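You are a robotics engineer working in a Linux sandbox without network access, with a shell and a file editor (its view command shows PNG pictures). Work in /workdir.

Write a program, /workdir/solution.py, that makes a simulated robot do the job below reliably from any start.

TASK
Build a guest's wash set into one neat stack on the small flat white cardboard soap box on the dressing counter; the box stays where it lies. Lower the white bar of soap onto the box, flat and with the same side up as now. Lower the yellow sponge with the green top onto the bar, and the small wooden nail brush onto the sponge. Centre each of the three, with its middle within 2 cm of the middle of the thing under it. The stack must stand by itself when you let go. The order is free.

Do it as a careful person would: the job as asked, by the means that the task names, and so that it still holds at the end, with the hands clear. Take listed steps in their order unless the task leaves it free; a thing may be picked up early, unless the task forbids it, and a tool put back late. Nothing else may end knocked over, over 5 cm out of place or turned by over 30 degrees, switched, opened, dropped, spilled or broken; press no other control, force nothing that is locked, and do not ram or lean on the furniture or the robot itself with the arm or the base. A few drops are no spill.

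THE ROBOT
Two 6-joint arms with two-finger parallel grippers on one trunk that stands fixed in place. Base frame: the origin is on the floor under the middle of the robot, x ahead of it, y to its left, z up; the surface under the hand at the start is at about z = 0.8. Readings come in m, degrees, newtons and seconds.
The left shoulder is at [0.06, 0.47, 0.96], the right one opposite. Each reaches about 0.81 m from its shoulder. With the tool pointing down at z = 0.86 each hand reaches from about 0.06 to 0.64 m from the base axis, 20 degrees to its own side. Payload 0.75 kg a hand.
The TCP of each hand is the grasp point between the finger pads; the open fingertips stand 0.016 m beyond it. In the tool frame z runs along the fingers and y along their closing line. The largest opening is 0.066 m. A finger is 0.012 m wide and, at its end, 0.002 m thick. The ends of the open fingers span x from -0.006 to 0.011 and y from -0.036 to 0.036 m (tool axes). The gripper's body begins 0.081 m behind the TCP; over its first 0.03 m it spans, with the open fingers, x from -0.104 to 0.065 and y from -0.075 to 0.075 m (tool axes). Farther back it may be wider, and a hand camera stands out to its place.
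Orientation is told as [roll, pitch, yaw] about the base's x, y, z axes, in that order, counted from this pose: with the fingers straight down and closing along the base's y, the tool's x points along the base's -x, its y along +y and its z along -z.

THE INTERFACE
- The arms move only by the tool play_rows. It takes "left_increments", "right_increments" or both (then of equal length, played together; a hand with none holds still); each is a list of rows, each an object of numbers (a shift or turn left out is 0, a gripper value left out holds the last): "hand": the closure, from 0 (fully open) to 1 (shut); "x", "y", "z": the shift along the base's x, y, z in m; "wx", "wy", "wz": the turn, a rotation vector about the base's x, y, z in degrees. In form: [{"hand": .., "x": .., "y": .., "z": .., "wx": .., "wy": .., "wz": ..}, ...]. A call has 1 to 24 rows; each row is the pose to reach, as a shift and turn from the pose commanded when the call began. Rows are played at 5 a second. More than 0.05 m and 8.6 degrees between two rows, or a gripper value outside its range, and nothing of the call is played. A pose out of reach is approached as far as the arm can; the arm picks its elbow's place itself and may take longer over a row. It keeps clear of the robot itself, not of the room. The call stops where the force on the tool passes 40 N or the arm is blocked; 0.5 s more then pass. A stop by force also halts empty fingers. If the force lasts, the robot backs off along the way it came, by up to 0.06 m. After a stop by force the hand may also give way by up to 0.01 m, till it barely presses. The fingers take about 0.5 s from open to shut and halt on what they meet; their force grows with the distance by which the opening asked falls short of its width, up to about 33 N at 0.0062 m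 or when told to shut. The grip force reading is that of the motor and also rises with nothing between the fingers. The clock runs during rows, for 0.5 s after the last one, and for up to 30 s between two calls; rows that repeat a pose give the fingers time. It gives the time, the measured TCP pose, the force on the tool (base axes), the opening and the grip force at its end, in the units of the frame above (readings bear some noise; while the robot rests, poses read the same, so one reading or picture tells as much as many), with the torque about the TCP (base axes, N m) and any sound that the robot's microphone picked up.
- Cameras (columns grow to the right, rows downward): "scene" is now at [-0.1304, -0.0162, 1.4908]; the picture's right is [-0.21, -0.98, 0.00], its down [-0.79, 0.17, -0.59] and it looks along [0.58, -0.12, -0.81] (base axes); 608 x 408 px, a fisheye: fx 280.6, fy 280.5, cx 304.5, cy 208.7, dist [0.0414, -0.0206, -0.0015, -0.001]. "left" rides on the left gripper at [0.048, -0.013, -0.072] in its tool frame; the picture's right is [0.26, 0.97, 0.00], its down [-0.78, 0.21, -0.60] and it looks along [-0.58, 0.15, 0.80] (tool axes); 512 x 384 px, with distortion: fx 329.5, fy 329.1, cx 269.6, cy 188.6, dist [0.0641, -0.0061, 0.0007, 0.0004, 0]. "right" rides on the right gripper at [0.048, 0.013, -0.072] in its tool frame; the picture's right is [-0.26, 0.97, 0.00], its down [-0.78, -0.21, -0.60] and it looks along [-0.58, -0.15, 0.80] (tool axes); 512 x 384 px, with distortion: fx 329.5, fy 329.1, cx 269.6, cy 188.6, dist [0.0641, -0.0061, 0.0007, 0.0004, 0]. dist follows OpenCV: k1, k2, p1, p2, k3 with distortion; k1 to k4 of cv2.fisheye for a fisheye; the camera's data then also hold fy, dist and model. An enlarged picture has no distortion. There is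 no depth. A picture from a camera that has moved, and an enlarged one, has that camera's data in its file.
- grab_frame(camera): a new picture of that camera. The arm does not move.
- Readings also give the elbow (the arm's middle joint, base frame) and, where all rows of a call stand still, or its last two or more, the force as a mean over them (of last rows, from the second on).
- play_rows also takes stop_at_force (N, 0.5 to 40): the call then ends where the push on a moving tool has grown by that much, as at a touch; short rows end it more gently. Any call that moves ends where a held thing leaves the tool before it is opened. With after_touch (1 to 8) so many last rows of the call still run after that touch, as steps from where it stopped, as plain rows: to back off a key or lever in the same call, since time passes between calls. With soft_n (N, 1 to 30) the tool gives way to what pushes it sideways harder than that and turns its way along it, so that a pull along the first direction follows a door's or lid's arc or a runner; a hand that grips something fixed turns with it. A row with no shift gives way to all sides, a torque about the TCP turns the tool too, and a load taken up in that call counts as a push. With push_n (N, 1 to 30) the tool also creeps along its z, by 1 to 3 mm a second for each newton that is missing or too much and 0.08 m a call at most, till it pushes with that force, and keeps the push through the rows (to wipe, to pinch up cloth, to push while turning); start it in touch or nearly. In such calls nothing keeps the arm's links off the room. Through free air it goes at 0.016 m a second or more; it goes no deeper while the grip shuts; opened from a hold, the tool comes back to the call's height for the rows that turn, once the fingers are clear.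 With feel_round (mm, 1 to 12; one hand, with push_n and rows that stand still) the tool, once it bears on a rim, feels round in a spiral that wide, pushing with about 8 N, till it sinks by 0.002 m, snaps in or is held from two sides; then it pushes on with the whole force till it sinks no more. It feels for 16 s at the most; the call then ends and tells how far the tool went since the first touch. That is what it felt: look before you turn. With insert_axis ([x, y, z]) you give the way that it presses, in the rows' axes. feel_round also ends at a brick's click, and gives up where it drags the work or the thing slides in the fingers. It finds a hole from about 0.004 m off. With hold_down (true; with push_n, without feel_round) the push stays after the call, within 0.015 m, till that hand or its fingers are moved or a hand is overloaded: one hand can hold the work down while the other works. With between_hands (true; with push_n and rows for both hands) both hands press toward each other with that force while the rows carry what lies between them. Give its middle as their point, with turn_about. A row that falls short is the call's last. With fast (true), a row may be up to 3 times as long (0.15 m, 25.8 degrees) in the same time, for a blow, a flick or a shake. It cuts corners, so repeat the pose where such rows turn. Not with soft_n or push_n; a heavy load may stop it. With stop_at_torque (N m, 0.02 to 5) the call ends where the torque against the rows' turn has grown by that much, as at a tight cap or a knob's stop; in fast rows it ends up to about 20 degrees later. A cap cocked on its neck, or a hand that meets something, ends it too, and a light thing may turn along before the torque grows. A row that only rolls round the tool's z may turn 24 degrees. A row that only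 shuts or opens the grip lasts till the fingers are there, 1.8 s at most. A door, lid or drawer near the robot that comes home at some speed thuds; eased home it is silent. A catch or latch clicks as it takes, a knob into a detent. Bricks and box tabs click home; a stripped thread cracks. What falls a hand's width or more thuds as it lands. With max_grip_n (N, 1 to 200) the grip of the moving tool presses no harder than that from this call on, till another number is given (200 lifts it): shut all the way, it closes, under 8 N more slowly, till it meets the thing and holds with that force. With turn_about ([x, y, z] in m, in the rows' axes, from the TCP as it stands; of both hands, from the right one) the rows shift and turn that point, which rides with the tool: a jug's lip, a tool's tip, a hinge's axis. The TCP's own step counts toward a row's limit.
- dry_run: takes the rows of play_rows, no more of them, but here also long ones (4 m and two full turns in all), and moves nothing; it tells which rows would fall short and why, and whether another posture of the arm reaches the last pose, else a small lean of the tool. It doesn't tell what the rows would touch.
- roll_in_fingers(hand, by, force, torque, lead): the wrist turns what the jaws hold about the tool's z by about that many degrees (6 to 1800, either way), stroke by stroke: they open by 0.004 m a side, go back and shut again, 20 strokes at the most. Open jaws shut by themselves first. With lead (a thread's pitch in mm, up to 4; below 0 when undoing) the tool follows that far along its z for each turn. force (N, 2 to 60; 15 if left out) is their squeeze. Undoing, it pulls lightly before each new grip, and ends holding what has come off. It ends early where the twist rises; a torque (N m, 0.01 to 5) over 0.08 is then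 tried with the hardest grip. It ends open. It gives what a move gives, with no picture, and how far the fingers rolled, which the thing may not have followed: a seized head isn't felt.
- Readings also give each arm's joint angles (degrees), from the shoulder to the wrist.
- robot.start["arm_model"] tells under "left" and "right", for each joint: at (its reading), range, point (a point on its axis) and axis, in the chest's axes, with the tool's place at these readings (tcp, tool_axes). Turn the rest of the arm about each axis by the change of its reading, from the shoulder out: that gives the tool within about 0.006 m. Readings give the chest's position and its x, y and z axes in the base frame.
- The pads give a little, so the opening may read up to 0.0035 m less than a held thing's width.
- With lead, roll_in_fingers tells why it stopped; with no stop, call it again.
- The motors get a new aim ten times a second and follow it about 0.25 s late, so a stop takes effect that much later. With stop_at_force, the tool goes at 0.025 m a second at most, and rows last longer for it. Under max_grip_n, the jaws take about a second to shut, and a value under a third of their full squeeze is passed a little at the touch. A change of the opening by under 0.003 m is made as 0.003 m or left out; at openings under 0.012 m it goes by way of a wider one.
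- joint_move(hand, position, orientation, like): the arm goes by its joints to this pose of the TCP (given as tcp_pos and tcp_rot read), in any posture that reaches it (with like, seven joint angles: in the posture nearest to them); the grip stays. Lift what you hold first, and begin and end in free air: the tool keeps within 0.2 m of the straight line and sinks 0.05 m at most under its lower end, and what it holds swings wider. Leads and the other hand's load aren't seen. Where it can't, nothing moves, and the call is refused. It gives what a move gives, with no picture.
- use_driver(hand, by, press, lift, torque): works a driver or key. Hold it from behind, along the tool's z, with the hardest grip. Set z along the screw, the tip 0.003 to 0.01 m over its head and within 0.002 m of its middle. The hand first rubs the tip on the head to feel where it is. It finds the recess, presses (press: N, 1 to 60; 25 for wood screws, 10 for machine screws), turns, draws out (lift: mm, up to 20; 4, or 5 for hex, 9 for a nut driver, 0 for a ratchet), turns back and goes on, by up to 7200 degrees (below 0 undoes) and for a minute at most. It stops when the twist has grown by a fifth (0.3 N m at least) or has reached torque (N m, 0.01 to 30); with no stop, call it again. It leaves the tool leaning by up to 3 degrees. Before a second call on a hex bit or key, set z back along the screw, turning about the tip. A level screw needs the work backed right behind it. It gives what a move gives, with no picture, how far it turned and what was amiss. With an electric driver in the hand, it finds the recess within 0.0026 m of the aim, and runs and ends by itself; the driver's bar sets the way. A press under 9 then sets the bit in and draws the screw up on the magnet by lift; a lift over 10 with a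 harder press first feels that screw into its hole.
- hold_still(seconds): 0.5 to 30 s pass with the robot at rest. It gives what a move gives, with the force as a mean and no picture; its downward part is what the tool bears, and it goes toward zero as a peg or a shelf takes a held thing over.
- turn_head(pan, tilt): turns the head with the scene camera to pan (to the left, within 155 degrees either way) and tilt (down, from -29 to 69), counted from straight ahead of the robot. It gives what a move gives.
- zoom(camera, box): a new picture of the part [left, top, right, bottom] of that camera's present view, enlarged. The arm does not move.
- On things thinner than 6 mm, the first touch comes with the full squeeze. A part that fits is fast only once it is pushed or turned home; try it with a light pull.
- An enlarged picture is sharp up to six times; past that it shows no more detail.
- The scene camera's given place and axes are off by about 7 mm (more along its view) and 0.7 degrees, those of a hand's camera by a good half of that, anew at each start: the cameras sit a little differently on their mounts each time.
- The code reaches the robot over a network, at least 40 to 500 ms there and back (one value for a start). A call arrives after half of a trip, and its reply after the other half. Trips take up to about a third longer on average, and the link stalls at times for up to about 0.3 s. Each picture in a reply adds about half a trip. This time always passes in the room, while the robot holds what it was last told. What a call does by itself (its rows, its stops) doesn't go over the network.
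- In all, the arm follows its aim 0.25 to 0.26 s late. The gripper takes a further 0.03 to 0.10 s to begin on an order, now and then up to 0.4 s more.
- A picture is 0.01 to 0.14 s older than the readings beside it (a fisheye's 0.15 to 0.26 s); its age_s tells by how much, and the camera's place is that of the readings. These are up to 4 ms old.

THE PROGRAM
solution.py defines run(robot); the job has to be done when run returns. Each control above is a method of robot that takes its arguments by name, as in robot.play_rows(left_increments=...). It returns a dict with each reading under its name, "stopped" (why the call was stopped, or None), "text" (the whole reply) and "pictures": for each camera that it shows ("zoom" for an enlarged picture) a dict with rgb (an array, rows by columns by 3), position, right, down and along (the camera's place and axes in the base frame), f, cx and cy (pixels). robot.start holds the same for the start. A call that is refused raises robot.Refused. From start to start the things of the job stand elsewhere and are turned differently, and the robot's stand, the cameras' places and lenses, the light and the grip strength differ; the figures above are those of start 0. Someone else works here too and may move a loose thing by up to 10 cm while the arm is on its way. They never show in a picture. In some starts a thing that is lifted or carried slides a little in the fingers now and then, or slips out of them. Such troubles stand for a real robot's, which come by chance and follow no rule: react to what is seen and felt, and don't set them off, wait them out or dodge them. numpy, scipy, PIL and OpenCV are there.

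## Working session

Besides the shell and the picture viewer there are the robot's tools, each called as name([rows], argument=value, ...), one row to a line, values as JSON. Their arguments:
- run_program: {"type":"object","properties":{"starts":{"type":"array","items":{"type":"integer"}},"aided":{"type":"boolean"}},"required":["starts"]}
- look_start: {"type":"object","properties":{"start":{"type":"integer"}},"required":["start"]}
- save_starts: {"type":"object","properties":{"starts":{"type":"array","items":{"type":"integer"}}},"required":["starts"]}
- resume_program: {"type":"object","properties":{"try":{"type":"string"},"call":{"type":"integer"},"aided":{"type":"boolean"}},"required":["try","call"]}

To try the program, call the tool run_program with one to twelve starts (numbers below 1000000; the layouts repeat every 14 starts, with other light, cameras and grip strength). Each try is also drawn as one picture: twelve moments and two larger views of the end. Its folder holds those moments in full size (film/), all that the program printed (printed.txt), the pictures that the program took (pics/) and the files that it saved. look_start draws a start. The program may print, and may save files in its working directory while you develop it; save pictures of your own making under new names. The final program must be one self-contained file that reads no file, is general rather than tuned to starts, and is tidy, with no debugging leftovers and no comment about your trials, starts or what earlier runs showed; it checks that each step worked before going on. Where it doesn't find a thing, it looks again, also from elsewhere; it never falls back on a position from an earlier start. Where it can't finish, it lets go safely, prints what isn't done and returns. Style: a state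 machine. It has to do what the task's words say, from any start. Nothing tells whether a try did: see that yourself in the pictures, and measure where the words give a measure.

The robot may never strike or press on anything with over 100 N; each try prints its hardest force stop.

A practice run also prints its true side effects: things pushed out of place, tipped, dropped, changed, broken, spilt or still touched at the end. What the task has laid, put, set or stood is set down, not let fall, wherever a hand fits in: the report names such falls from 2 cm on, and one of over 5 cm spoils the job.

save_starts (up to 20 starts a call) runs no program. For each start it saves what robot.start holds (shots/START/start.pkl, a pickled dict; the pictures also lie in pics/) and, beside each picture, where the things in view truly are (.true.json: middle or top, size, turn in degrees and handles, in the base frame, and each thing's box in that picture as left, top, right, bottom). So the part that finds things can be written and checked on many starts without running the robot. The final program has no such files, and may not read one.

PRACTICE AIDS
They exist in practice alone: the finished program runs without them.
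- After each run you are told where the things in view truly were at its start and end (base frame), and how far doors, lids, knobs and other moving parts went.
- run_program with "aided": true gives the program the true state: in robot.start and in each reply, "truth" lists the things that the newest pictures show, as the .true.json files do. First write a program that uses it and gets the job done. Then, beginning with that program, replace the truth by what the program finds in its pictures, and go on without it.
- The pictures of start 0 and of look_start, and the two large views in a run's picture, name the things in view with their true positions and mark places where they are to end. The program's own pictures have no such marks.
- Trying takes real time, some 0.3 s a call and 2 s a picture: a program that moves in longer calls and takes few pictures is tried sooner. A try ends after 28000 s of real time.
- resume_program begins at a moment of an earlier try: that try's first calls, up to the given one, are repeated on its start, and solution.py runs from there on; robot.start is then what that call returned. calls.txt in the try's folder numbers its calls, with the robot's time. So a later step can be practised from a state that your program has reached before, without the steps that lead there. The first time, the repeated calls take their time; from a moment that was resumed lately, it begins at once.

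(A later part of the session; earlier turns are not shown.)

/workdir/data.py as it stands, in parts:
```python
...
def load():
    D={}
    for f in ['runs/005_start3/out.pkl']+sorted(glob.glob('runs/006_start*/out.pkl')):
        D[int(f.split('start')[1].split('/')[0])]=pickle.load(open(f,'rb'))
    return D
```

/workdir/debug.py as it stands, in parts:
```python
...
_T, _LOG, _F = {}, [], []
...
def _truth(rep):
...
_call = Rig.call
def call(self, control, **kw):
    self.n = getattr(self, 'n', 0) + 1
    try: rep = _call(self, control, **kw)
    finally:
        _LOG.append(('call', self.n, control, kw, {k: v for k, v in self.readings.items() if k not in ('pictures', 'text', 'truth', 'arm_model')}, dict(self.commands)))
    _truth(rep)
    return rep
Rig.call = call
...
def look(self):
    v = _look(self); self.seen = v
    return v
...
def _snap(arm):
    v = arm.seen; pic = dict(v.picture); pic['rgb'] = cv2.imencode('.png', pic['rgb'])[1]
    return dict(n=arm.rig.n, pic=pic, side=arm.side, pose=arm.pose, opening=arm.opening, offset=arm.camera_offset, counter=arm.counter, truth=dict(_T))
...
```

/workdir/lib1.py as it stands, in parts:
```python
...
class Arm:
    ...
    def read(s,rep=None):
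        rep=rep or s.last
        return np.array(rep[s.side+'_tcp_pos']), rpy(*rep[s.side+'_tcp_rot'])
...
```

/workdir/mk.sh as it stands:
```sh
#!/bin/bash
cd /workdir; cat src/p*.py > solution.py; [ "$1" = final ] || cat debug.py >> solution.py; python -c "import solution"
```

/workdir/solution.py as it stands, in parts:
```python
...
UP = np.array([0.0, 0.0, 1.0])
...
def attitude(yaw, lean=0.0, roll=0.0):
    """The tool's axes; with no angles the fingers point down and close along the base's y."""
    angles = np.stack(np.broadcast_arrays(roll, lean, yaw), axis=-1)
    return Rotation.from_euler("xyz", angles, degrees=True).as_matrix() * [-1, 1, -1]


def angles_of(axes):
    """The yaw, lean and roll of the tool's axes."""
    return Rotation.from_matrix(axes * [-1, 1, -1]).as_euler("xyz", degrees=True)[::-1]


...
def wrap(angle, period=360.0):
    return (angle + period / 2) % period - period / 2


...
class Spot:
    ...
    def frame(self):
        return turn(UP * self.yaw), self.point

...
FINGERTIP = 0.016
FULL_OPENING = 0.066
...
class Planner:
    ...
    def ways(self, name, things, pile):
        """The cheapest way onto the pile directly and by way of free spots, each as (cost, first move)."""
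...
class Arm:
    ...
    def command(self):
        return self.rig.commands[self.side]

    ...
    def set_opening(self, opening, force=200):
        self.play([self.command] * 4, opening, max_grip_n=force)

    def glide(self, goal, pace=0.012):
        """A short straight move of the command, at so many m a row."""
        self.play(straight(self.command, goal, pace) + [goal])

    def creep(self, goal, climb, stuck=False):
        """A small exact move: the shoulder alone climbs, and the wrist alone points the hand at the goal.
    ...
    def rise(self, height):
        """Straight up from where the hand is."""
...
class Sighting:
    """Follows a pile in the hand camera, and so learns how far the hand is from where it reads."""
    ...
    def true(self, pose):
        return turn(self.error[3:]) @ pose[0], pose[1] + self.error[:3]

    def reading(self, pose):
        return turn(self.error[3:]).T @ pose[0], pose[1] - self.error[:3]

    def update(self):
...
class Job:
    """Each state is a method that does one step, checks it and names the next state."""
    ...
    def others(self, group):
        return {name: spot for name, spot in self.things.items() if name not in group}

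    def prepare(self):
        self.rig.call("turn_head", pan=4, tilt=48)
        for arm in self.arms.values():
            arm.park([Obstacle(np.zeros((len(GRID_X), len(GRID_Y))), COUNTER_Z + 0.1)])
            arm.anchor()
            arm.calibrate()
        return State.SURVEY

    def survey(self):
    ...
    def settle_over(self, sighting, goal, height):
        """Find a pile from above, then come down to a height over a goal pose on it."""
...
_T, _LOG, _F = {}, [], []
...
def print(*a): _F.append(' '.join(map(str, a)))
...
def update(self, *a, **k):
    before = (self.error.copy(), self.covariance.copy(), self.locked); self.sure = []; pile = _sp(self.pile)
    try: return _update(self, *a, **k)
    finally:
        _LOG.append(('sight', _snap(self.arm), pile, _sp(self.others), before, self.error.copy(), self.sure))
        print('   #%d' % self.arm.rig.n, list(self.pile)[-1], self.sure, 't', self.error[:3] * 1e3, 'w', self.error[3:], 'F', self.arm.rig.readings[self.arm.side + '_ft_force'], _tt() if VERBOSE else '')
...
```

View /workdir/v/a.png

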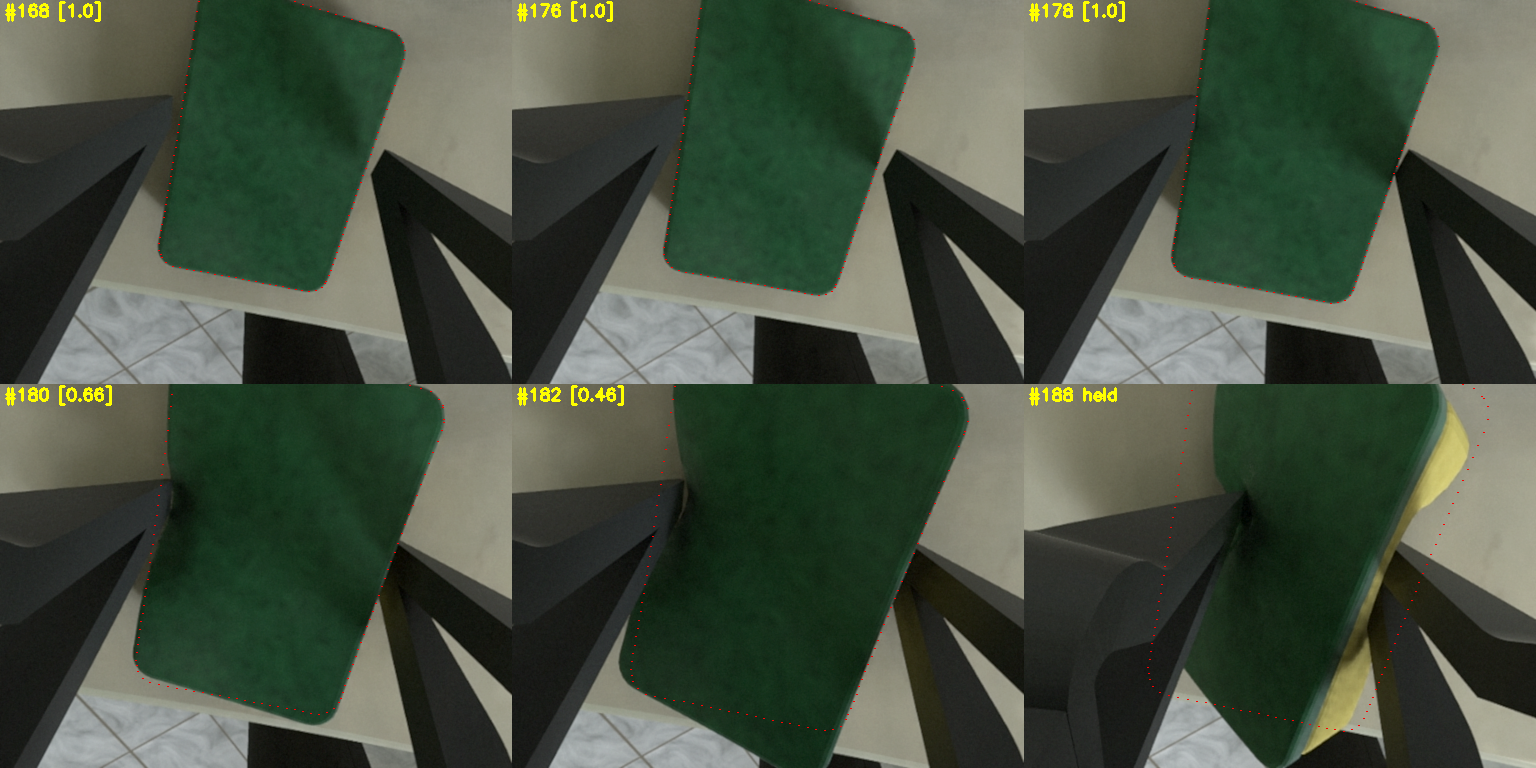

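```bash
cd /workdir && python - <<'E'
import json,glob
d=json.load(open(sorted(glob.glob('shots/0/pics/*scene*.true.json')+glob.glob('shots/0/*scene*.true.json'))[0]))
t=d if isinstance(d,list) else d.get('things',d)
for o in t:
    if o['name'] in('sponge','bar of soap','nail brush','soap box'): print(o)
E
cat > exp4.py <<'E'

def _exp(robot):
    job = Job(robot); job.prepare(); job.survey()
    move = min(job.planner.ways('sponge', job.things, job.pile), key=lambda w: w[0])[1]
    arm = job.arm = job.arms[move.side]
    print('MOVE', move.side, move.lean, move.source)
    group = {'sponge': move.source}
    F = move.source.frame[0]
    top = move.source.point + UP * 0.032
    def pose(roll, lat, h):
        axes = attitude(move.source.yaw, move.lean, roll)
        return axes, top + F[:, 1] * lat + UP * h - FINGERTIP * axes[:, 2]
    def state(s):
        axes, p = s.true(arm.pose); m = (p + FINGERTIP * axes[:, 2] - top) @ F
        return m * 1e3, angles_of(axes)[2], wrap(angles_of(axes)[0] - move.source.yaw)
    def step(s, roll, lat, h, tag):
        g = s.reading(pose(roll, lat, h))
        arm.creep(g, min(0.0, g[1][2] - arm.pose[1][2]))
        pre = state(s)[0]
        s.update()
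        m, r, y = state(s)
        print(f'  @ {tag} want({lat*1e3:.1f},{h*1e3:.0f}) pre{pre} post{m} roll {r:.1f} yaw {y:.1f} conf {s.sure} true {_T["sponge"][0]*1e3}')
        return m
    sign = 1
    for kind, val in [('S', 0), ('N', 8), ('S', 1), ('N', -8), ('S', -1), ('N', 6), ('S', 2), ('N', -6), ('S', -2), ('N', 10), ('N', -10)]:
        print('TRIAL', kind, val)
        s = Sighting(arm, group, job.others(group))
        roll = val if kind == 'N' else 0; sg = np.sign(roll)
        lat = val * 1e-3 if kind == 'S' else -sg * 0.003
        try:
            job.settle_over(s, pose(roll, lat, 0), 0.025)
            step(s, roll, lat, 0.016, 'a')
            for _ in range(4):
                m = step(s, roll, lat, 0.009, 'b')
                if abs(m[1] - lat * 1e3) < 0.7 and m[2] < 11: break
            if kind == 'S':
                for h in (0.003, -0.002, -0.007, -0.012, -0.018): step(s, roll, lat, h, 'c')
            else:
                step(s, roll, lat, 0.004, 'c'); step(s, roll, lat, 0.0, 'c')
                step(s, roll, sg * 0.0015, 0.0, 'push')
                step(s, roll, sg * 0.0015, -0.005, 'd'); step(s, roll, sg * 0.001, -0.010, 'd'); step(s, roll, 0, -0.016, 'd')
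        except Trouble as t: print('TROUBLE', t)
        arm.rise(0.03)
        print('  @ after', _T['sponge'][0] * 1e3)
_run = _exp
E
./mk.sh; cat exp4.py >> solution.py; python -c "import solution"
```

```text
{'name': 'bar of soap', 'centre': [0.478, 0.004, 0.815], 'size': [0.087, 0.057, 0.03], 'yaw': 0.0, 'tilt': 0, 'foot_top_z': [0.8, 0.83], 'box': [254, 176, 273, 200]}
{'name': 'soap box', 'centre': [0.483, 0.173, 0.817], 'size': [0.092, 0.062, 0.034], 'yaw': -104.0, 'tilt': 0, 'foot_top_z': [0.8, 0.834], 'box': [196, 185, 227, 206]}
{'name': 'sponge', 'centre': [0.364, 0.212, 0.816], 'corners': [[0.409, 0.182, 0.829], [0.409, 0.242, 0.803], [0.319, 0.242, 0.803], [0.319, 0.182, 0.803]], 'top_z': 0.832, 'box': [188, 211, 212, 246]}
{'name': 'nail brush', 'centre': [0.344, 0.008, 0.817], 'size': [0.095, 0.036, 0.034], 'yaw': 0.0, 'tilt': 0, 'foot_top_z': [0.8, 0.834], 'box': [259, 205, 275, 235]}
```

run_program(starts=[6,5], aided=true)

```text
start 6: the program ran to its end; ended at 181 s after 182 calls; force stops 0; side effects: sponge is still touched; picture: runs/009_start6/film.png
truly, at the start (base frame, m): bar of soap middle [0.448, -0.116, 0.815], turned 0.0 degrees; soap box middle [0.478, 0.097, 0.817], turned 5.0 degrees; sponge middle [0.358, 0.15, 0.816]; nail brush middle [0.34, -0.056, 0.817], turned 0.0 degrees; dryer switch middle [0.652, 0.171, 0.847], slid to -0.0 (shut 0.0, open 0.014); silver bangle middle [0.585, -0.135, 0.806], turned -90.0 degrees; gold ring middle [0.62, -0.02, 0.807], turned -90.0 degrees; trinket dish middle [0.62, -0.02, 0.809], turned -90.0 degrees; top middle drawer middle [0.492, 0.28, 0.667], slid to 0.0 (shut 0.0, open 0.41); wide counter drawer middle [0.491, -0.19, 0.685], slid to 0.0 (shut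 0.0, open 0.41); comb middle [0.64, -0.265, 0.802], turned -52.0 degrees; powder brush middle [0.65, 0.39, 0.873], turned -90.0 degrees; plum hair dryer middle [0.687, 0.227, 0.833], turned -90.0 degrees
truly, at the end (base frame, m): bar of soap middle [0.448, -0.116, 0.815], turned 0.0 degrees; soap box middle [0.478, 0.097, 0.817], turned 5.0 degrees; sponge middle [0.357, 0.148, 0.921]; nail brush middle [0.34, -0.056, 0.817], turned 0.0 degrees; dryer switch middle [0.652, 0.171, 0.847], slid to -0.0 (shut 0.0, open 0.014); top middle drawer middle [0.492, 0.28, 0.667], slid to 0.0 (shut 0.0, open 0.41); gold ring middle [0.62, -0.02, 0.807], turned -90.0 degrees; trinket dish middle [0.62, -0.02, 0.809], turned -90.0 degrees; lid middle [0.625, -0.425, 0.848], turned -80.0 degrees; silver bangle middle [0.585, -0.135, 0.806], turned -90.0 degrees; powder brush middle [0.65, 0.39, 0.873], turned -90.0 degrees; body butter jar middle [0.625, -0.425, 0.825], turned -80.0 degrees; plum hair dryer middle [0.687, 0.227, 0.833], turned -90.0 degrees; pink hair roller middle [0.62, -0.55, 0.834], turned -90.0 degrees; pink hair roller middle [0.605, -0.615, 0.834], turned -90.0 degrees; toothbrush head middle [0.714, -0.395, 0.992], turned -90.0 degrees
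truly, parts that move: dryer switch slides from 0 (shut) to 14 (open) mm: -0 at the start, -0 to -0 on the way, -0 at the end; top middle drawer slides from 0 (shut) to 410 (open) mm: 0 at the start, 0 to 0 on the way, 0 at the end; wide counter drawer slides from 0 (shut) to 410 (open) mm: 0 at the start, 0 to 0 on the way, 0 at the end; toothbrush button slides from 0 (shut) to 2 (open) mm: -0 at the start, -0 to -0 on the way, -0 at the end
MOVE left 20 Spot(x=np.float64(0.35208940838598296), y=np.float64(0.15076401855796234), z=np.float64(0.8), yaw=np.float64(181.91848548846346))
TRIAL S 0
TRIAL N 8
TRIAL S 1
TRIAL N -8
TRIAL S -1
TROUBLE the sponge is not where it was
TRIAL N 6
TROUBLE the sponge is not where it was
TRIAL S 2
TROUBLE the sponge is not where it was
TRIAL N -6
TROUBLE the sponge is not where it was
TRIAL S -2
TROUBLE the sponge is not where it was
TRIAL N 10
TROUBLE the sponge is not where it was
TRIAL N -10
TROUBLE the sponge is not where it was

start 5: the program ran to its end; ended at 175 s after 169 calls; force stops 0; side effects: sponge is still touched; sponge was dropped, not set down; picture: runs/009_start5/film.png
truly, at the start (base frame, m): bar of soap middle [0.437, -0.055, 0.815], turned 0.0 degrees; soap box middle [0.497, 0.147, 0.817], turned 102.0 degrees; sponge middle [0.361, 0.099, 0.816]; nail brush middle [0.368, 0.029, 0.817], turned 0.0 degrees; silver bangle middle [0.585, -0.135, 0.806], turned -90.0 degrees; gold ring middle [0.62, -0.02, 0.807], turned -90.0 degrees; trinket dish middle [0.62, -0.02, 0.809], turned -90.0 degrees; wide counter drawer middle [0.491, -0.19, 0.685], slid to 0.0 (shut 0.0, open 0.41); comb middle [0.64, -0.265, 0.802], turned -52.0 degrees; dryer switch middle [0.652, 0.171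, 0.847], slid to -0.0 (shut 0.0, open 0.014)
truly, at the end (base frame, m): bar of soap middle [0.437, -0.055, 0.815], turned 0.0 degrees; soap box middle [0.497, 0.147, 0.817], turned 102.0 degrees; sponge middle [0.364, 0.106, 0.904]; nail brush middle [0.368, 0.024, 0.817], turned 1.0 degrees; dryer switch middle [0.652, 0.171, 0.847], slid to -0.0 (shut 0.0, open 0.014); trinket dish middle [0.62, -0.02, 0.809], turned -90.0 degrees; top middle drawer middle [0.492, 0.28, 0.667], slid to 0.0 (shut 0.0, open 0.41); silver bangle middle [0.585, -0.135, 0.806], turned -90.0 degrees; lid middle [0.625, -0.425, 0.848], turned -80.0 degrees; plum hair dryer middle [0.687, 0.227, 0.833], turned -90.0 degrees; body butter jar middle [0.625, -0.425, 0.825], turned -80.0 degrees; wide counter drawer middle [0.491, -0.19, 0.685], slid to 0.0 (shut 0.0, open 0.41); powder brush middle [0.65, 0.39, 0.873], turned -90.0 degrees; pink hair roller middle [0.62, -0.55, 0.834], turned -90.0 degrees; pink hair roller middle [0.605, -0.615, 0.834], turned -90.0 degrees; toothbrush head middle [0.714, -0.395, 0.992], turned -90.0 degrees
truly, parts that move: wide counter drawer slides from 0 (shut) to 410 (open) mm: 0 at the start, 0 to 0 on the way, 0 at the end; dryer switch slides from 0 (shut) to 14 (open) mm: -0 at the start, -0 to -0 on the way, -0 at the end; top middle drawer slides from 0 (shut) to 410 (open) mm: 0 at the start, 0 to 0 on the way, 0 at the end
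MOVE left 20 Spot(x=np.float64(0.3734348800810405), y=np.float64(0.10118109560825012), z=np.float64(0.8), yaw=np.float64(0.3264217992943278))
TRIAL S 0
TRIAL N 8
TROUBLE the sponge is not where it was
TRIAL S 1
TRIAL N -8
TRIAL S -1
TROUBLE the sponge is not where it was
TRIAL N 6
TROUBLE the sponge is not where it was
TRIAL S 2
TROUBLE the sponge is not where it was
TRIAL N -6
TROUBLE the sponge is not where it was
TRIAL S -2
TROUBLE the sponge is not where it was
TRIAL N 10
TROUBLE the sponge is not where it was
TRIAL N -10
TROUBLE the sponge is not where it was
```

```bash
cd /workdir && for s in 6 5; do grep -E "^TR|@" runs/009_start$s/log.txt | head -62 | cut -c1-170; done
```

```text
TRIAL S 0
  @ a want(0.0,16) pre[-0.5 -0.9 16.6] post[-0.4 -0.6 16.1] roll -0.9 yaw -0.0 conf [1.0] true [358. 150. 816.]
  @ b want(0.0,9) pre[ 0.4 -1.4  7.1] post[ 0.5 -1.2  7. ] roll -1.7 yaw -0.6 conf [1.0] true [358. 150. 816.]
  @ b want(0.0,9) pre[ 0.2 -1.2  6.5] post[ 0.2 -1.2  6.5] roll -1.7 yaw -0.5 conf [1.0] true [358. 150. 816.]
  @ b want(0.0,9) pre[ 0.1 -1.3  6.5] post[-0.1 -1.5  6.6] roll -1.7 yaw -0.5 conf [1.0] true [358. 150. 816.]
  @ b want(0.0,9) pre[-0.1  0.1  6.3] post[0.  0.1 6.4] roll -1.2 yaw -0.3 conf [1.0] true [358. 150. 816.]
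  @ c want(0.0,3) pre[0.5 1.2 4.2] post[0.6 1.4 4. ] roll -1.1 yaw -0.5 conf [1.0] true [358. 150. 816.]
  @ c want(0.0,-2) pre[ 0.5 -1.  -2.3] post[ 0.9 -0.2 -3.1] roll -2.6 yaw -0.7 conf [1.0] true [358. 151. 817.]
  @ c want(0.0,-7) pre[ 0.2 -1.2 -7. ] post[ 0.1 -0.1 -8.1] roll -3.7 yaw -0.9 conf [0.91] true [358. 151. 818.]
  @ c want(0.0,-12) pre[-0.4  0.3 -9.7] post[-0.5  0.4 -9.5] roll -4.5 yaw -1.0 conf [0.91] true [358. 151. 818.]
  @ c want(0.0,-18) pre[  0.3  -2.2 -17.1] post[  0.4  -0.7 -18.3] roll -6.2 yaw -1.8 conf [0.73] true [358. 153. 819.]
  @ after [358. 151. 816.]
TRIAL N 8
  @ a want(-3.0,16) pre[-1.1 -4.4 15.4] post[-0.9 -4.2 15.4] roll 6.4 yaw -0.5 conf [1.0] true [358. 151. 816.]
  @ b want(-3.0,9) pre[-0.5 -4.6 10.1] post[-0.6 -4.5 10. ] roll 6.0 yaw -0.5 conf [1.0] true [358. 151. 816.]
  @ b want(-3.0,9) pre[ 0.5 -3.6  9. ] post[ 0.7 -3.5  8.9] roll 6.2 yaw -0.8 conf [1.0] true [358. 151. 816.]
  @ c want(-3.0,4) pre[ 0.7 -2.5  4.6] post[ 0.9 -2.4  4.6] roll 6.5 yaw -0.8 conf [1.0] true [358. 151. 816.]
  @ c want(-3.0,0) pre[-0.1 -4.4 -0.2] post[ 0.1 -4.3 -0. ] roll 6.1 yaw -0.1 conf [1.0] true [358. 151. 816.]
  @ push want(1.5,0) pre[ 1.2 -1.3 -0.5] post[ 1.1 -1.4 -1. ] roll 6.9 yaw -0.1 conf [1.0] true [358. 151. 816.]
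  @ d want(1.5,-5) pre[-0.5  2.9 -3.3] post[ 0.6  0.8 -4. ] roll 7.2 yaw 1.1 conf [0.9] true [359. 148. 816.]
  @ d want(1.0,-10) pre[-0.1  1.  -9. ] post[-0.2  0.1 -8.4] roll 6.7 yaw 2.1 conf [1.0] true [359. 148. 816.]
  @ d want(0.0,-16) pre[  1.1  -0.3 -16.3] post[  1.   -0.5 -16.4] roll 5.6 yaw -0.9 conf [1.0] true [358. 147. 816.]
  @ after [360. 145. 816.]
TRIAL S 1
  @ a want(1.0,16) pre[-0.1 -0.2 16.4] post[ 0.3 -0.5 16.5] roll -1.3 yaw -0.6 conf [1.0] true [360. 145. 816.]
  @ b want(1.0,9) pre[-0.2 -0.7 10.2] post[ 0.1 -0.6  9.9] roll -1.5 yaw -0.5 conf [1.0] true [360. 145. 816.]
  @ b want(1.0,9) pre[-0.5  0.5  9. ] post[-0.6  0.5  8.8] roll -1.0 yaw 0.1 conf [1.0] true [360. 145. 816.]
  @ c want(1.0,3) pre[-0.2  1.8  3.3] post[-0.4  1.9  3.3] roll -1.0 yaw -0.3 conf [1.0] true [360. 145. 816.]
  @ c want(1.0,-2) pre[ 0.4  1.4 -1.6] post[ 0.6  1.6 -1.7] roll -1.7 yaw -0.9 conf [1.0] true [360. 145. 816.]
  @ c want(1.0,-7) pre[ 1.1  0.2 -6.9] post[ 1.5  1.4 -8.1] roll -2.8 yaw -1.1 conf [1.0] true [360. 146. 817.]
  @ c want(1.0,-12) pre[  0.3  -0.3 -11.7] post[  0.9   1.  -13.3] roll -3.8 yaw -1.0 conf [0.76] true [360. 147. 819.]
  @ c want(1.0,-18) pre[ -0.4  -0.2 -16.6] post[ -0.1   1.  -17.5] roll -4.5 yaw -1.1 conf [0.71] true [361. 148. 820.]
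  @ after [361. 146. 816.]
TRIAL N -8
  @ a want(3.0,16) pre[-0.7  2.2 16.6] post[-0.6  1.8 16.4] roll -9.3 yaw -0.7 conf [1.0] true [361. 146. 816.]
  @ b want(3.0,9) pre[-0.4  2.5  9.3] post[-0.4  2.8  9.2] roll -9.2 yaw -0.2 conf [1.0] true [361. 146. 816.]
  @ c want(3.0,4) pre[1.  2.2 2.7] post[1.2 2.4 2.4] roll -9.3 yaw -0.7 conf [1.0] true [361. 146. 816.]
  @ c want(3.0,0) pre[0.5 2.1 0.4] post[0.6 1.9 0.2] roll -9.3 yaw -0.3 conf [1.0] true [361. 146. 816.]
  @ push want(-1.5,0) pre[-0.4 -1.1 -0.6] post[-0.  -0.9 -0.3] roll -10.4 yaw -0.7 conf [1.0] true [361. 146. 816.]
  @ d want(-1.5,-5) pre[ 0.8 -2.2 -3.7] post[ 0.9 -1.2 -3.6] roll -10.7 yaw -0.8 conf [1.0] true [361. 147. 816.]
  @ d want(-1.0,-10) pre[ 0.3 -2.2 -8.2] post[ 0.7 -1.3 -8.6] roll -10.9 yaw -1.2 conf [1.0] true [361. 148. 816.]
  @ d want(0.0,-16) pre[ -0.1  -0.7 -16.3] post[  0.2  -0.7 -16.5] roll -10.9 yaw -1.0 conf [0.98] true [361. 148. 816.]
  @ after [361. 149. 852.]
TRIAL S -1
TROUBLE the sponge is not where it was
  @ after [355. 150. 922.]
TRIAL N 6
TROUBLE the sponge is not where it was
  @ after [356. 151. 939.]
TRIAL S 2
TROUBLE the sponge is not where it was
  @ after [356. 149. 924.]
TRIAL N -6
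TROUBLE the sponge is not where it was
  @ after [357. 146. 935.]
TRIAL S -2
TROUBLE the sponge is not where it was
  @ after [358. 150. 936.]
TRIAL N 10
TROUBLE the sponge is not where it was
  @ after [356. 151. 941.]
TRIAL N -10
TRIAL S 0
  @ a want(0.0,16) pre[-0.2 -0.6 15.7] post[-0.2 -0.5 15.6] roll 0.5 yaw 0.1 conf [1.0] true [361.  99. 816.]
  @ b want(0.0,9) pre[-1.6  1.1  7.3] post[-1.8  1.   7.2] roll 1.2 yaw 0.7 conf [1.0] true [361.  99. 816.]
  @ b want(0.0,9) pre[-0.6  1.3  6.1] post[-0.2  1.3  6.1] roll 1.3 yaw 0.6 conf [1.0] true [361.  99. 816.]
  @ b want(0.0,9) pre[0.1 0.7 5.5] post[-0.2  1.   5.5] roll 1.2 yaw 0.6 conf [1.0] true [361.  99. 816.]
  @ b want(0.0,9) pre[-0.2  1.1  4.4] post[-0.3  0.9  4.3] roll 1.0 yaw 0.2 conf [1.0] true [361.  99. 816.]
  @ c want(0.0,3) pre[-0.4  0.2  3.8] post[-0.4  0.4  4.1] roll 1.0 yaw 0.3 conf [1.0] true [361.  99. 816.]
  @ c want(0.0,-2) pre[ 0.6 -0.9 -2.1] post[ 0.9 -0.9 -2.5] roll 0.8 yaw 0.2 conf [1.0] true [361.  99. 816.]
  @ c want(0.0,-7) pre[ 0.4 -0.2 -7.2] post[ 0.7 -0.1 -7.4] roll 1.3 yaw 0.7 conf [1.0] true [361.  99. 816.]
  @ c want(0.0,-12) pre[  0.6   0.2 -11.3] post[  0.7   0.4 -11.3] roll 1.3 yaw 0.5 conf [1.0] true [361.  99. 816.]
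  @ c want(0.0,-18) pre[ -0.6   0.3 -16.5] post[ -0.3   0.1 -16.6] roll 1.4 yaw 0.6 conf [1.0] true [361.  99. 816.]
  @ after [363. 102. 836.]
TRIAL N 8
TROUBLE the sponge is not where it was
  @ after [398.  89. 910.]
TRIAL S 1
  @ a want(1.0,16) pre[-0.8  1.5 12.7] post[-0.6  1.6 12.6] roll -0.6 yaw -0.1 conf [1.0] true [369.  85. 816.]
  @ b want(1.0,9) pre[0.4 0.1 8.9] post[0.6 0.1 8.7] roll -1.0 yaw -0.6 conf [0.99] true [369.  85. 816.]
  @ b want(1.0,9) pre[-1.2  1.7  6.7] post[-1.2  1.5  6.7] roll -0.6 yaw -0.4 conf [1.0] true [369.  85. 816.]
  @ c want(1.0,3) pre[-0.7  0.7  4.1] post[-0.6  0.7  4.3] roll -0.7 yaw -0.4 conf [1.0] true [369.  85. 816.]
  @ c want(1.0,-2) pre[-0.1 -0.2 -2.4] post[ 0.3  0.3 -2.7] roll -0.8 yaw -0.5 conf [1.0] true [369.  85. 816.]
  @ c want(1.0,-7) pre[ 0.2  0.6 -6.2] post[ 0.1  0.9 -6.9] roll -1.3 yaw -0.6 conf [0.98] true [369.  84. 817.]
  @ c want(1.0,-12) pre[ 0.1  0.3 -7.1] post[ 0.1  0.5 -7.2] roll -2.0 yaw -0.6 conf [0.98] true [369.  84. 817.]
  @ c want(1.0,-18) pre[  1.   -0.1 -12.8] post[  1.2   1.2 -14. ] roll -2.8 yaw -1.1 conf [0.83] true [369.  83. 818.]
  @ after [369.  85. 816.]
TRIAL N -8
  @ a want(3.0,16) pre[-1.2  2.5 12. ] post[-1.   2.6 11.8] roll -8.6 yaw -0.5 conf [1.0] true [369.  85. 816.]
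  @ b want(3.0,9) pre[-0.9  2.5  8.9] post[-0.8  2.2  8.8] roll -8.5 yaw -0.5 conf [1.0] true [369.  85. 816.]
  @ b want(3.0,9) pre[1.2 1.9 7.8] post[1.1 2.  7.7] roll -8.6 yaw -0.4 conf [1.0] true [369.  85. 816.]
  @ b want(3.0,9) pre[1.1 3.2 7. ] post[1.4 3.3 6.9] roll -8.2 yaw 0.3 conf [1.0] true [369.  85. 816.]
  @ c want(3.0,4) pre[0.8 3.6 5.3] post[0.7 3.5 5.5] roll -8.1 yaw 0.0 conf [1.0] true [369.  85. 816.]
  @ c want(3.0,0) pre[-1.5  3.  -0.6] post[-1.4  3.2 -0.6] roll -8.0 yaw 0.1 conf [1.0] true [369.  85. 816.]
  @ push want(-1.5,0) pre[-0.8 -0.2 -0.9] post[-0.7 -0.2 -1.2] roll -9.1 yaw -0.7 conf [1.0] true [369.  85. 816.]
  @ d want(-1.5,-5) pre[-0.3 -2.8 -3.9] post[-0.4 -1.1 -4.1] roll -9.7 yaw -1.2 conf [1.0] true [370.  83. 816.]
  @ d want(-1.0,-10) pre[ -0.4  -0.8 -10. ] post[ -0.4  -0.6 -10.2] roll -9.3 yaw -0.8 conf [0.98] true [370.  83. 816.]
  @ d want(0.0,-16) pre[ -0.3  -0.8 -16.7] post[ -0.3  -0.7 -16.7] roll -9.2 yaw -0.6 conf [1.0] true [370.  83. 816.]
  @ after [370.  82. 852.]
TRIAL S -1
TROUBLE the sponge is not where it was
  @ after [368. 103. 919.]
TRIAL N 6
TROUBLE the sponge is not where it was
  @ after [367.  99. 924.]
TRIAL S 2
TROUBLE the sponge is not where it was
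  @ after [367. 103. 922.]
TRIAL N -6
TROUBLE the sponge is not where it was
  @ after [368. 104. 917.]
TRIAL S -2
TROUBLE the sponge is not where it was
  @ after [368. 101. 922.]
TRIAL N 10
TROUBLE the sponge is not where it was
  @ after [367. 100. 922.]
TRIAL N -10
TROUBLE the sponge is not where it was
  @ after [364. 106. 904.]
```

```bash
cd /workdir && python - <<'E'
import re
s=open('debug.py').read()
s=s.replace("""    try: rep = _call(self, control, **kw)
    finally:
        _LOG.append(('call', self.n, control, kw, {k: v for k, v in self.readings.items() if k not in ('pictures', 'text', 'truth', 'arm_model')}, dict(self.commands)))
    _truth(rep)
    return rep""","""    try: return _call(self, control, **kw)
    finally:
        _truth(self.readings)
        _LOG.append(('call', self.n, control, kw, {k: v for k, v in self.readings.items() if k not in ('pictures', 'truth', 'arm_model')}, dict(self.commands), dict(_T)))""")
open('debug.py','w').write(s)
E
cat > exp5.py <<'E'

def _exp(robot):
    job = Job(robot); job.prepare(); job.survey()
    move = min(job.planner.ways('sponge', job.things, job.pile), key=lambda w: w[0])[1]
    arm = job.arm = job.arms[move.side]
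    group = {'sponge': move.source}
    F = move.source.frame[0]
    top = move.source.point + UP * 0.032
    def pose(roll, lat, h):
        axes = attitude(move.source.yaw, move.lean, roll)
        return axes, top + F[:, 1] * lat + UP * h - FINGERTIP * axes[:, 2]
    def state(s):
        axes, p = s.true(arm.pose); m = (p + FINGERTIP * axes[:, 2] - top) @ F
        return m * 1e3, angles_of(axes)[2], wrap(angles_of(axes)[0] - move.source.yaw)
    def rep(s, tag):
        s.update()
        m, r, y = state(s)
        print(f'  @ {tag} post{m} roll {r:.1f} yaw {y:.1f} conf {s.sure} true {_T["sponge"][0]*1e3}')
        return m
    def step(s, roll, lat, h, tag):
        g = s.reading(pose(roll, lat, h))
        arm.creep(g, min(0.0, g[1][2] - arm.pose[1][2]))
        return rep(s, tag)
    stuck = False
    for k, (depth, force) in enumerate([(10, 3), (10, 6), (14, 3), (14, 6), (18, 3), (18, 6), (24, 3), (24, 6)]):
        print(' TRIAL', depth, force)
        roll = 7 * (-1) ** k; sg = np.sign(roll); lat = -sg * 0.003
        if not stuck:
            s = Sighting(arm, group, job.others(group))
            job.settle_over(s, pose(roll, lat, 0), 0.025)
            step(s, roll, lat, 0.012, 'a'); step(s, roll, lat, 0.005, 'b'); step(s, roll, lat, 0.0, 'c')
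            for _ in range(3):
                if sg * step(s, roll, sg * 0.002, 0.0, 'push')[1] > 0: break
            step(s, roll, sg * 0.0015, -0.005, 'd'); step(s, roll, sg * 0.001, -0.009, 'd')
            a, p = pose(0, 0, -0.009); a, p = s.reading((a, p)); 
            now = arm.pose; arm.glide((a @ now[0].T @ arm.command[0], arm.command[1] + p - now[1]), 0.004)
            rep(s, 'unroll')
        step(s, 0, 0, -depth * 1e-3, 'deep')
        start = arm.pose
        arm.set_opening(0.0, force); w = arm.opening
        arm.rise(0.025)
        z = _T['sponge'][0][2] - (arm.pose[1][2] - start[1][2]); arm.look(); _LOG.append(('pic', _snap(arm)))
        for _ in range(8):
            arm.creep(start, max(-0.008, min(0, start[1][2] - 0.001 - arm.pose[1][2])))
            if arm.pose[1][2] < start[1][2] + 0.0005: break
        print(f'  @@ depth {depth} force {force} width {w} {arm.opening} slid {z*1e3-816:.0f} down {(arm.pose[1]-start[1])*1e3} true {_T["sponge"][0]*1e3}')
        arm.set_opening(FULL_OPENING)
        arm.look(); _LOG.append(('pic', _snap(arm)))
        s0 = arm.pose; c0 = _T['sponge'][0].copy(); out = []
        for _ in range(14):
            risen = arm.pose[1][2] - s0[1][2]
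            if risen > depth * 1e-3 + 0.012: break
            arm.creep(s0, 0.006, stuck=risen < 0.002)
            out.append(f"{(arm.pose[1][2] - s0[1][2])*1e3:.0f}:{(_T['sponge'][0][2]-c0[2])*1e3:.0f}")
        print('  @@ open', arm.opening, 'rise', *out, 'moved', (_T['sponge'][0] - c0) * 1e3)
        stuck = _T['sponge'][0][2] > 0.82
        if stuck:
            for _ in range(8):
                arm.creep(start, max(-0.008, min(0, start[1][2] - 0.001 - arm.pose[1][2])))
                if _T['sponge'][0][2] < 0.817: break
_run = _exp
E
./mk.sh; cat exp5.py >> solution.py; python -c "import solution"
```

```text
(no output)
```

run_program(starts=[6,5,3], aided=true)

```text
start 6: the program ran to its end; ended at 202 s after 194 calls; force stops 0; side effects: sponge is still touched; picture: runs/010_start6/film.png
truly, at the start (base frame, m): bar of soap middle [0.448, -0.116, 0.815], turned 0.0 degrees; soap box middle [0.478, 0.097, 0.817], turned 5.0 degrees; sponge middle [0.358, 0.15, 0.816]; nail brush middle [0.34, -0.056, 0.817], turned 0.0 degrees; dryer switch middle [0.652, 0.171, 0.847], slid to -0.0 (shut 0.0, open 0.014); silver bangle middle [0.585, -0.135, 0.806], turned -90.0 degrees; gold ring middle [0.62, -0.02, 0.807], turned -90.0 degrees; trinket dish middle [0.62, -0.02, 0.809], turned -90.0 degrees; top middle drawer middle [0.492, 0.28, 0.667], slid to 0.0 (shut 0.0, open 0.41); wide counter drawer middle [0.491, -0.19, 0.685], slid to 0.0 (shut 0.0, open 0.41); comb middle [0.64, -0.265, 0.802], turned -52.0 degrees; powder brush middle [0.65, 0.39, 0.873], turned -90.0 degrees; plum hair dryer middle [0.687, 0.227, 0.833], turned -90.0 degrees
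truly, at the end (base frame, m): bar of soap middle [0.448, -0.116, 0.815], turned 0.0 degrees; soap box middle [0.478, 0.097, 0.817], turned 5.0 degrees; sponge middle [0.356, 0.102, 0.835]; nail brush middle [0.34, -0.056, 0.817], turned 0.0 degrees; top middle drawer middle [0.492, 0.28, 0.667], slid to 0.0 (shut 0.0, open 0.41); gold ring middle [0.62, -0.02, 0.807], turned -90.0 degrees; trinket dish middle [0.62, -0.02, 0.809], turned -90.0 degrees; dryer switch middle [0.652, 0.171, 0.847], slid to -0.0 (shut 0.0, open 0.014); silver bangle middle [0.585, -0.135, 0.806], turned -90.0 degrees; wide counter drawer middle [0.491, -0.19, 0.685], slid to 0.0 (shut 0.0, open 0.41); lid middle [0.625, -0.425, 0.848], turned -80.0 degrees; body butter jar middle [0.625, -0.425, 0.825], turned -80.0 degrees; plum hair dryer middle [0.687, 0.227, 0.833], turned -90.0 degrees; pink hair roller middle [0.62, -0.55, 0.834], turned -90.0 degrees; powder brush middle [0.65, 0.39, 0.873], turned -90.0 degrees; pink hair roller middle [0.605, -0.615, 0.834], turned -90.0 degrees
truly, parts that move: dryer switch slides from 0 (shut) to 14 (open) mm: -0 at the start, -0 to -0 on the way, -0 at the end; top middle drawer slides from 0 (shut) to 410 (open) mm: 0 at the start, 0 to 0 on the way, 0 at the end; wide counter drawer slides from 0 (shut) to 410 (open) mm: 0 at the start, 0 to 0 on the way, 0 at the end; toothbrush button slides from 0 (shut) to 2 (open) mm: -0 at the start, -0 to -0 on the way, -0 at the end; second middle drawer slides from 0 (shut) to 410 (open) mm: 0 at the start, 0 to 0 on the way, 0 at the end
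Traceback (most recent call last):
  File "solution.py", line 1105, in run
    try: _run(robot)
         ~~~~^^^^^^^
  File "solution.py", line 1146, in _exp
    step(s, 0, 0, -depth * 1e-3, 'deep')
    ~~~~^^^^^^^^^^^^^^^^^^^^^^^^^^^^^^^^
  File "solution.py", line 1131, in step
    return rep(s, tag)
  File "solution.py", line 1124, in rep
    s.update()
    ~~~~~~~~^^
  File "solution.py", line 1073, in update
    try: return _update(self, *a, **k)
                ~~~~~~~^^^^^^^^^^^^^^^
  File "solution.py", line 818, in update
    raise Trouble(f"the {list(self.pile)[-1]} is not where it was")
<run_path>.Trouble: the sponge is not where it was

Traceback (most recent call last):
  File "solution.py", line 1105, in run
    try: _run(robot)
         ~~~~^^^^^^^
  File "solution.py", line 1146, in _exp

start 5: the program ran to its end; ended at 328 s after 306 calls; force stops 0; side effects: sponge is still touched; picture: runs/010_start5/film.png
truly, at the start (base frame, m): bar of soap middle [0.437, -0.055, 0.815], turned 0.0 degrees; soap box middle [0.497, 0.147, 0.817], turned 102.0 degrees; sponge middle [0.361, 0.099, 0.816]; nail brush middle [0.368, 0.029, 0.817], turned 0.0 degrees; silver bangle middle [0.585, -0.135, 0.806], turned -90.0 degrees; gold ring middle [0.62, -0.02, 0.807], turned -90.0 degrees; trinket dish middle [0.62, -0.02, 0.809], turned -90.0 degrees; wide counter drawer middle [0.491, -0.19, 0.685], slid to 0.0 (shut 0.0, open 0.41); comb middle [0.64, -0.265, 0.802], turned -52.0 degrees; dryer switch middle [0.652, 0.171, 0.847], slid to -0.0 (shut 0.0, open 0.014)
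truly, at the end (base frame, m): bar of soap middle [0.437, -0.055, 0.815], turned 0.0 degrees; soap box middle [0.497, 0.147, 0.817], turned 102.0 degrees; sponge middle [0.362, 0.123, 0.816]; nail brush middle [0.368, 0.029, 0.817], turned 0.0 degrees; top middle drawer middle [0.492, 0.28, 0.667], slid to 0.0 (shut 0.0, open 0.41); dryer switch middle [0.652, 0.171, 0.847], slid to -0.0 (shut 0.0, open 0.014); trinket dish middle [0.62, -0.02, 0.809], turned -90.0 degrees; silver bangle middle [0.585, -0.135, 0.806], turned -90.0 degrees; wide counter drawer middle [0.491, -0.19, 0.685], slid to 0.0 (shut 0.0, open 0.41); lid middle [0.625, -0.425, 0.848], turned -80.0 degrees; plum hair dryer middle [0.687, 0.227, 0.833], turned -90.0 degrees; body butter jar middle [0.625, -0.425, 0.825], turned -80.0 degrees; powder brush middle [0.65, 0.39, 0.873], turned -90.0 degrees; pink hair roller middle [0.62, -0.55, 0.834], turned -90.0 degrees; pink hair roller middle [0.605, -0.615, 0.834], turned -90.0 degrees; second middle drawer middle [0.49, 0.28, 0.453], slid to 0.0 (shut 0.0, open 0.41)
truly, parts that move: wide counter drawer slides from 0 (shut) to 410 (open) mm: 0 at the start, 0 to 0 on the way, 0 at the end; dryer switch slides from 0 (shut) to 14 (open) mm: -0 at the start, -0 to -0 on the way, -0 at the end; top middle drawer slides from 0 (shut) to 410 (open) mm: 0 at the start, 0 to 0 on the way, 0 at the end; second middle drawer slides from 0 (shut) to 410 (open) mm: 0 at the start, 0 to 0 on the way, 0 at the end
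Traceback (most recent call last):
  File "solution.py", line 1105, in run
    try: _run(robot)
         ~~~~^^^^^^^
  File "solution.py", line 1146, in _exp
    step(s, 0, 0, -depth * 1e-3, 'deep')
    ~~~~^^^^^^^^^^^^^^^^^^^^^^^^^^^^^^^^
  File "solution.py", line 1131, in step
    return rep(s, tag)
  File "solution.py", line 1124, in rep
    s.update()
    ~~~~~~~~^^
  File "solution.py", line 1073, in update
    try: return _update(self, *a, **k)
                ~~~~~~~^^^^^^^^^^^^^^^
  File "solution.py", line 818, in update
    raise Trouble(f"the {list(self.pile)[-1]} is not where it was")
<run_path>.Trouble: the sponge is not where it was

Traceback (most recent call last):
  File "solution.py", line 1105, in run
    try: _run(robot)
         ~~~~^^^^^^^
  File "solution.py", line 1146, in _exp

start 3: the program ran to its end; ended at 413 s after 349 calls; force stops 0; side effects: none; picture: runs/010_start3/film.png
truly, at the start (base frame, m): bar of soap middle [0.497, -0.085, 0.815], turned 0.0 degrees; soap box middle [0.433, 0.138, 0.817], turned -76.0 degrees; sponge middle [0.404, 0.03, 0.816]; nail brush middle [0.363, -0.12, 0.817], turned 0.0 degrees; silver bangle middle [0.585, -0.185, 0.806], turned -90.0 degrees; trinket dish middle [0.62, -0.07, 0.809], turned -90.0 degrees; comb middle [0.64, -0.315, 0.802], turned -52.0 degrees; wide counter drawer middle [0.491, -0.24, 0.685], slid to 0.0 (shut 0.0, open 0.41); lid middle [0.625, -0.475, 0.848], turned -80.0 degrees; toothbrush head middle [0.714, -0.445, 0.992], turned -90.0 degrees; cleaner start key middle [0.757, -0.22, 0.902], slid to -0.0 (shut 0.0, open 0.002); toothbrush button middle [0.7, -0.445, 0.904], slid to -0.0 (shut 0.0, open 0.002); body butter jar middle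 [0.625, -0.475, 0.825], turned -80.0 degrees; dryer switch middle [0.652, 0.121, 0.847], slid to -0.0 (shut 0.0, open 0.014)
truly, at the end (base frame, m): bar of soap middle [0.497, -0.085, 0.815], turned 0.0 degrees; soap box middle [0.434, 0.139, 0.817], turned -76.0 degrees; sponge middle [0.403, 0.038, 0.816]; nail brush middle [0.363, -0.12, 0.817], turned 0.0 degrees; trinket dish middle [0.62, -0.07, 0.809], turned -90.0 degrees; dryer switch middle [0.652, 0.121, 0.847], slid to -0.0 (shut 0.0, open 0.014); top middle drawer middle [0.492, 0.23, 0.667], slid to 0.0 (shut 0.0, open 0.41); silver bangle middle [0.585, -0.185, 0.806], turned -90.0 degrees; wide counter drawer middle [0.491, -0.24, 0.685], slid to 0.0 (shut 0.0, open 0.41); plum hair dryer middle [0.687, 0.177, 0.833], turned -90.0 degrees; lid middle [0.625, -0.475, 0.848], turned -80.0 degrees; powder brush middle [0.65, 0.34, 0.873], turned -90.0 degrees; body butter jar middle [0.625, -0.475, 0.825], turned -80.0 degrees; toothbrush head middle [0.714, -0.445, 0.992], turned -90.0 degrees; pink hair roller middle [0.62, -0.6, 0.834], turned -90.0 degrees; comb middle [0.64, -0.315, 0.802], turned -52.0 degrees
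truly, parts that move: wide counter drawer slides from 0 (shut) to 410 (open) mm: 0 at the start, 0 to 0 on the way, 0 at the end; cleaner start key slides from 0 (shut) to 2 (open) mm: -0 at the start, -0 to -0 on the way, -0 at the end; toothbrush button slides from 0 (shut) to 2 (open) mm: -0 at the start, -0 to -0 on the way, -0 at the end; dryer switch slides from 0 (shut) to 14 (open) mm: -0 at the start, -0 to -0 on the way, -0 at the end; top middle drawer slides from 0 (shut) to 410 (open) mm: 0 at the start, 0 to 0 on the way, 0 at the end; second middle drawer slides from 0 (shut) to 410 (open) mm: 0 at the start, 0 to 0 on the way, 0 at the end
```

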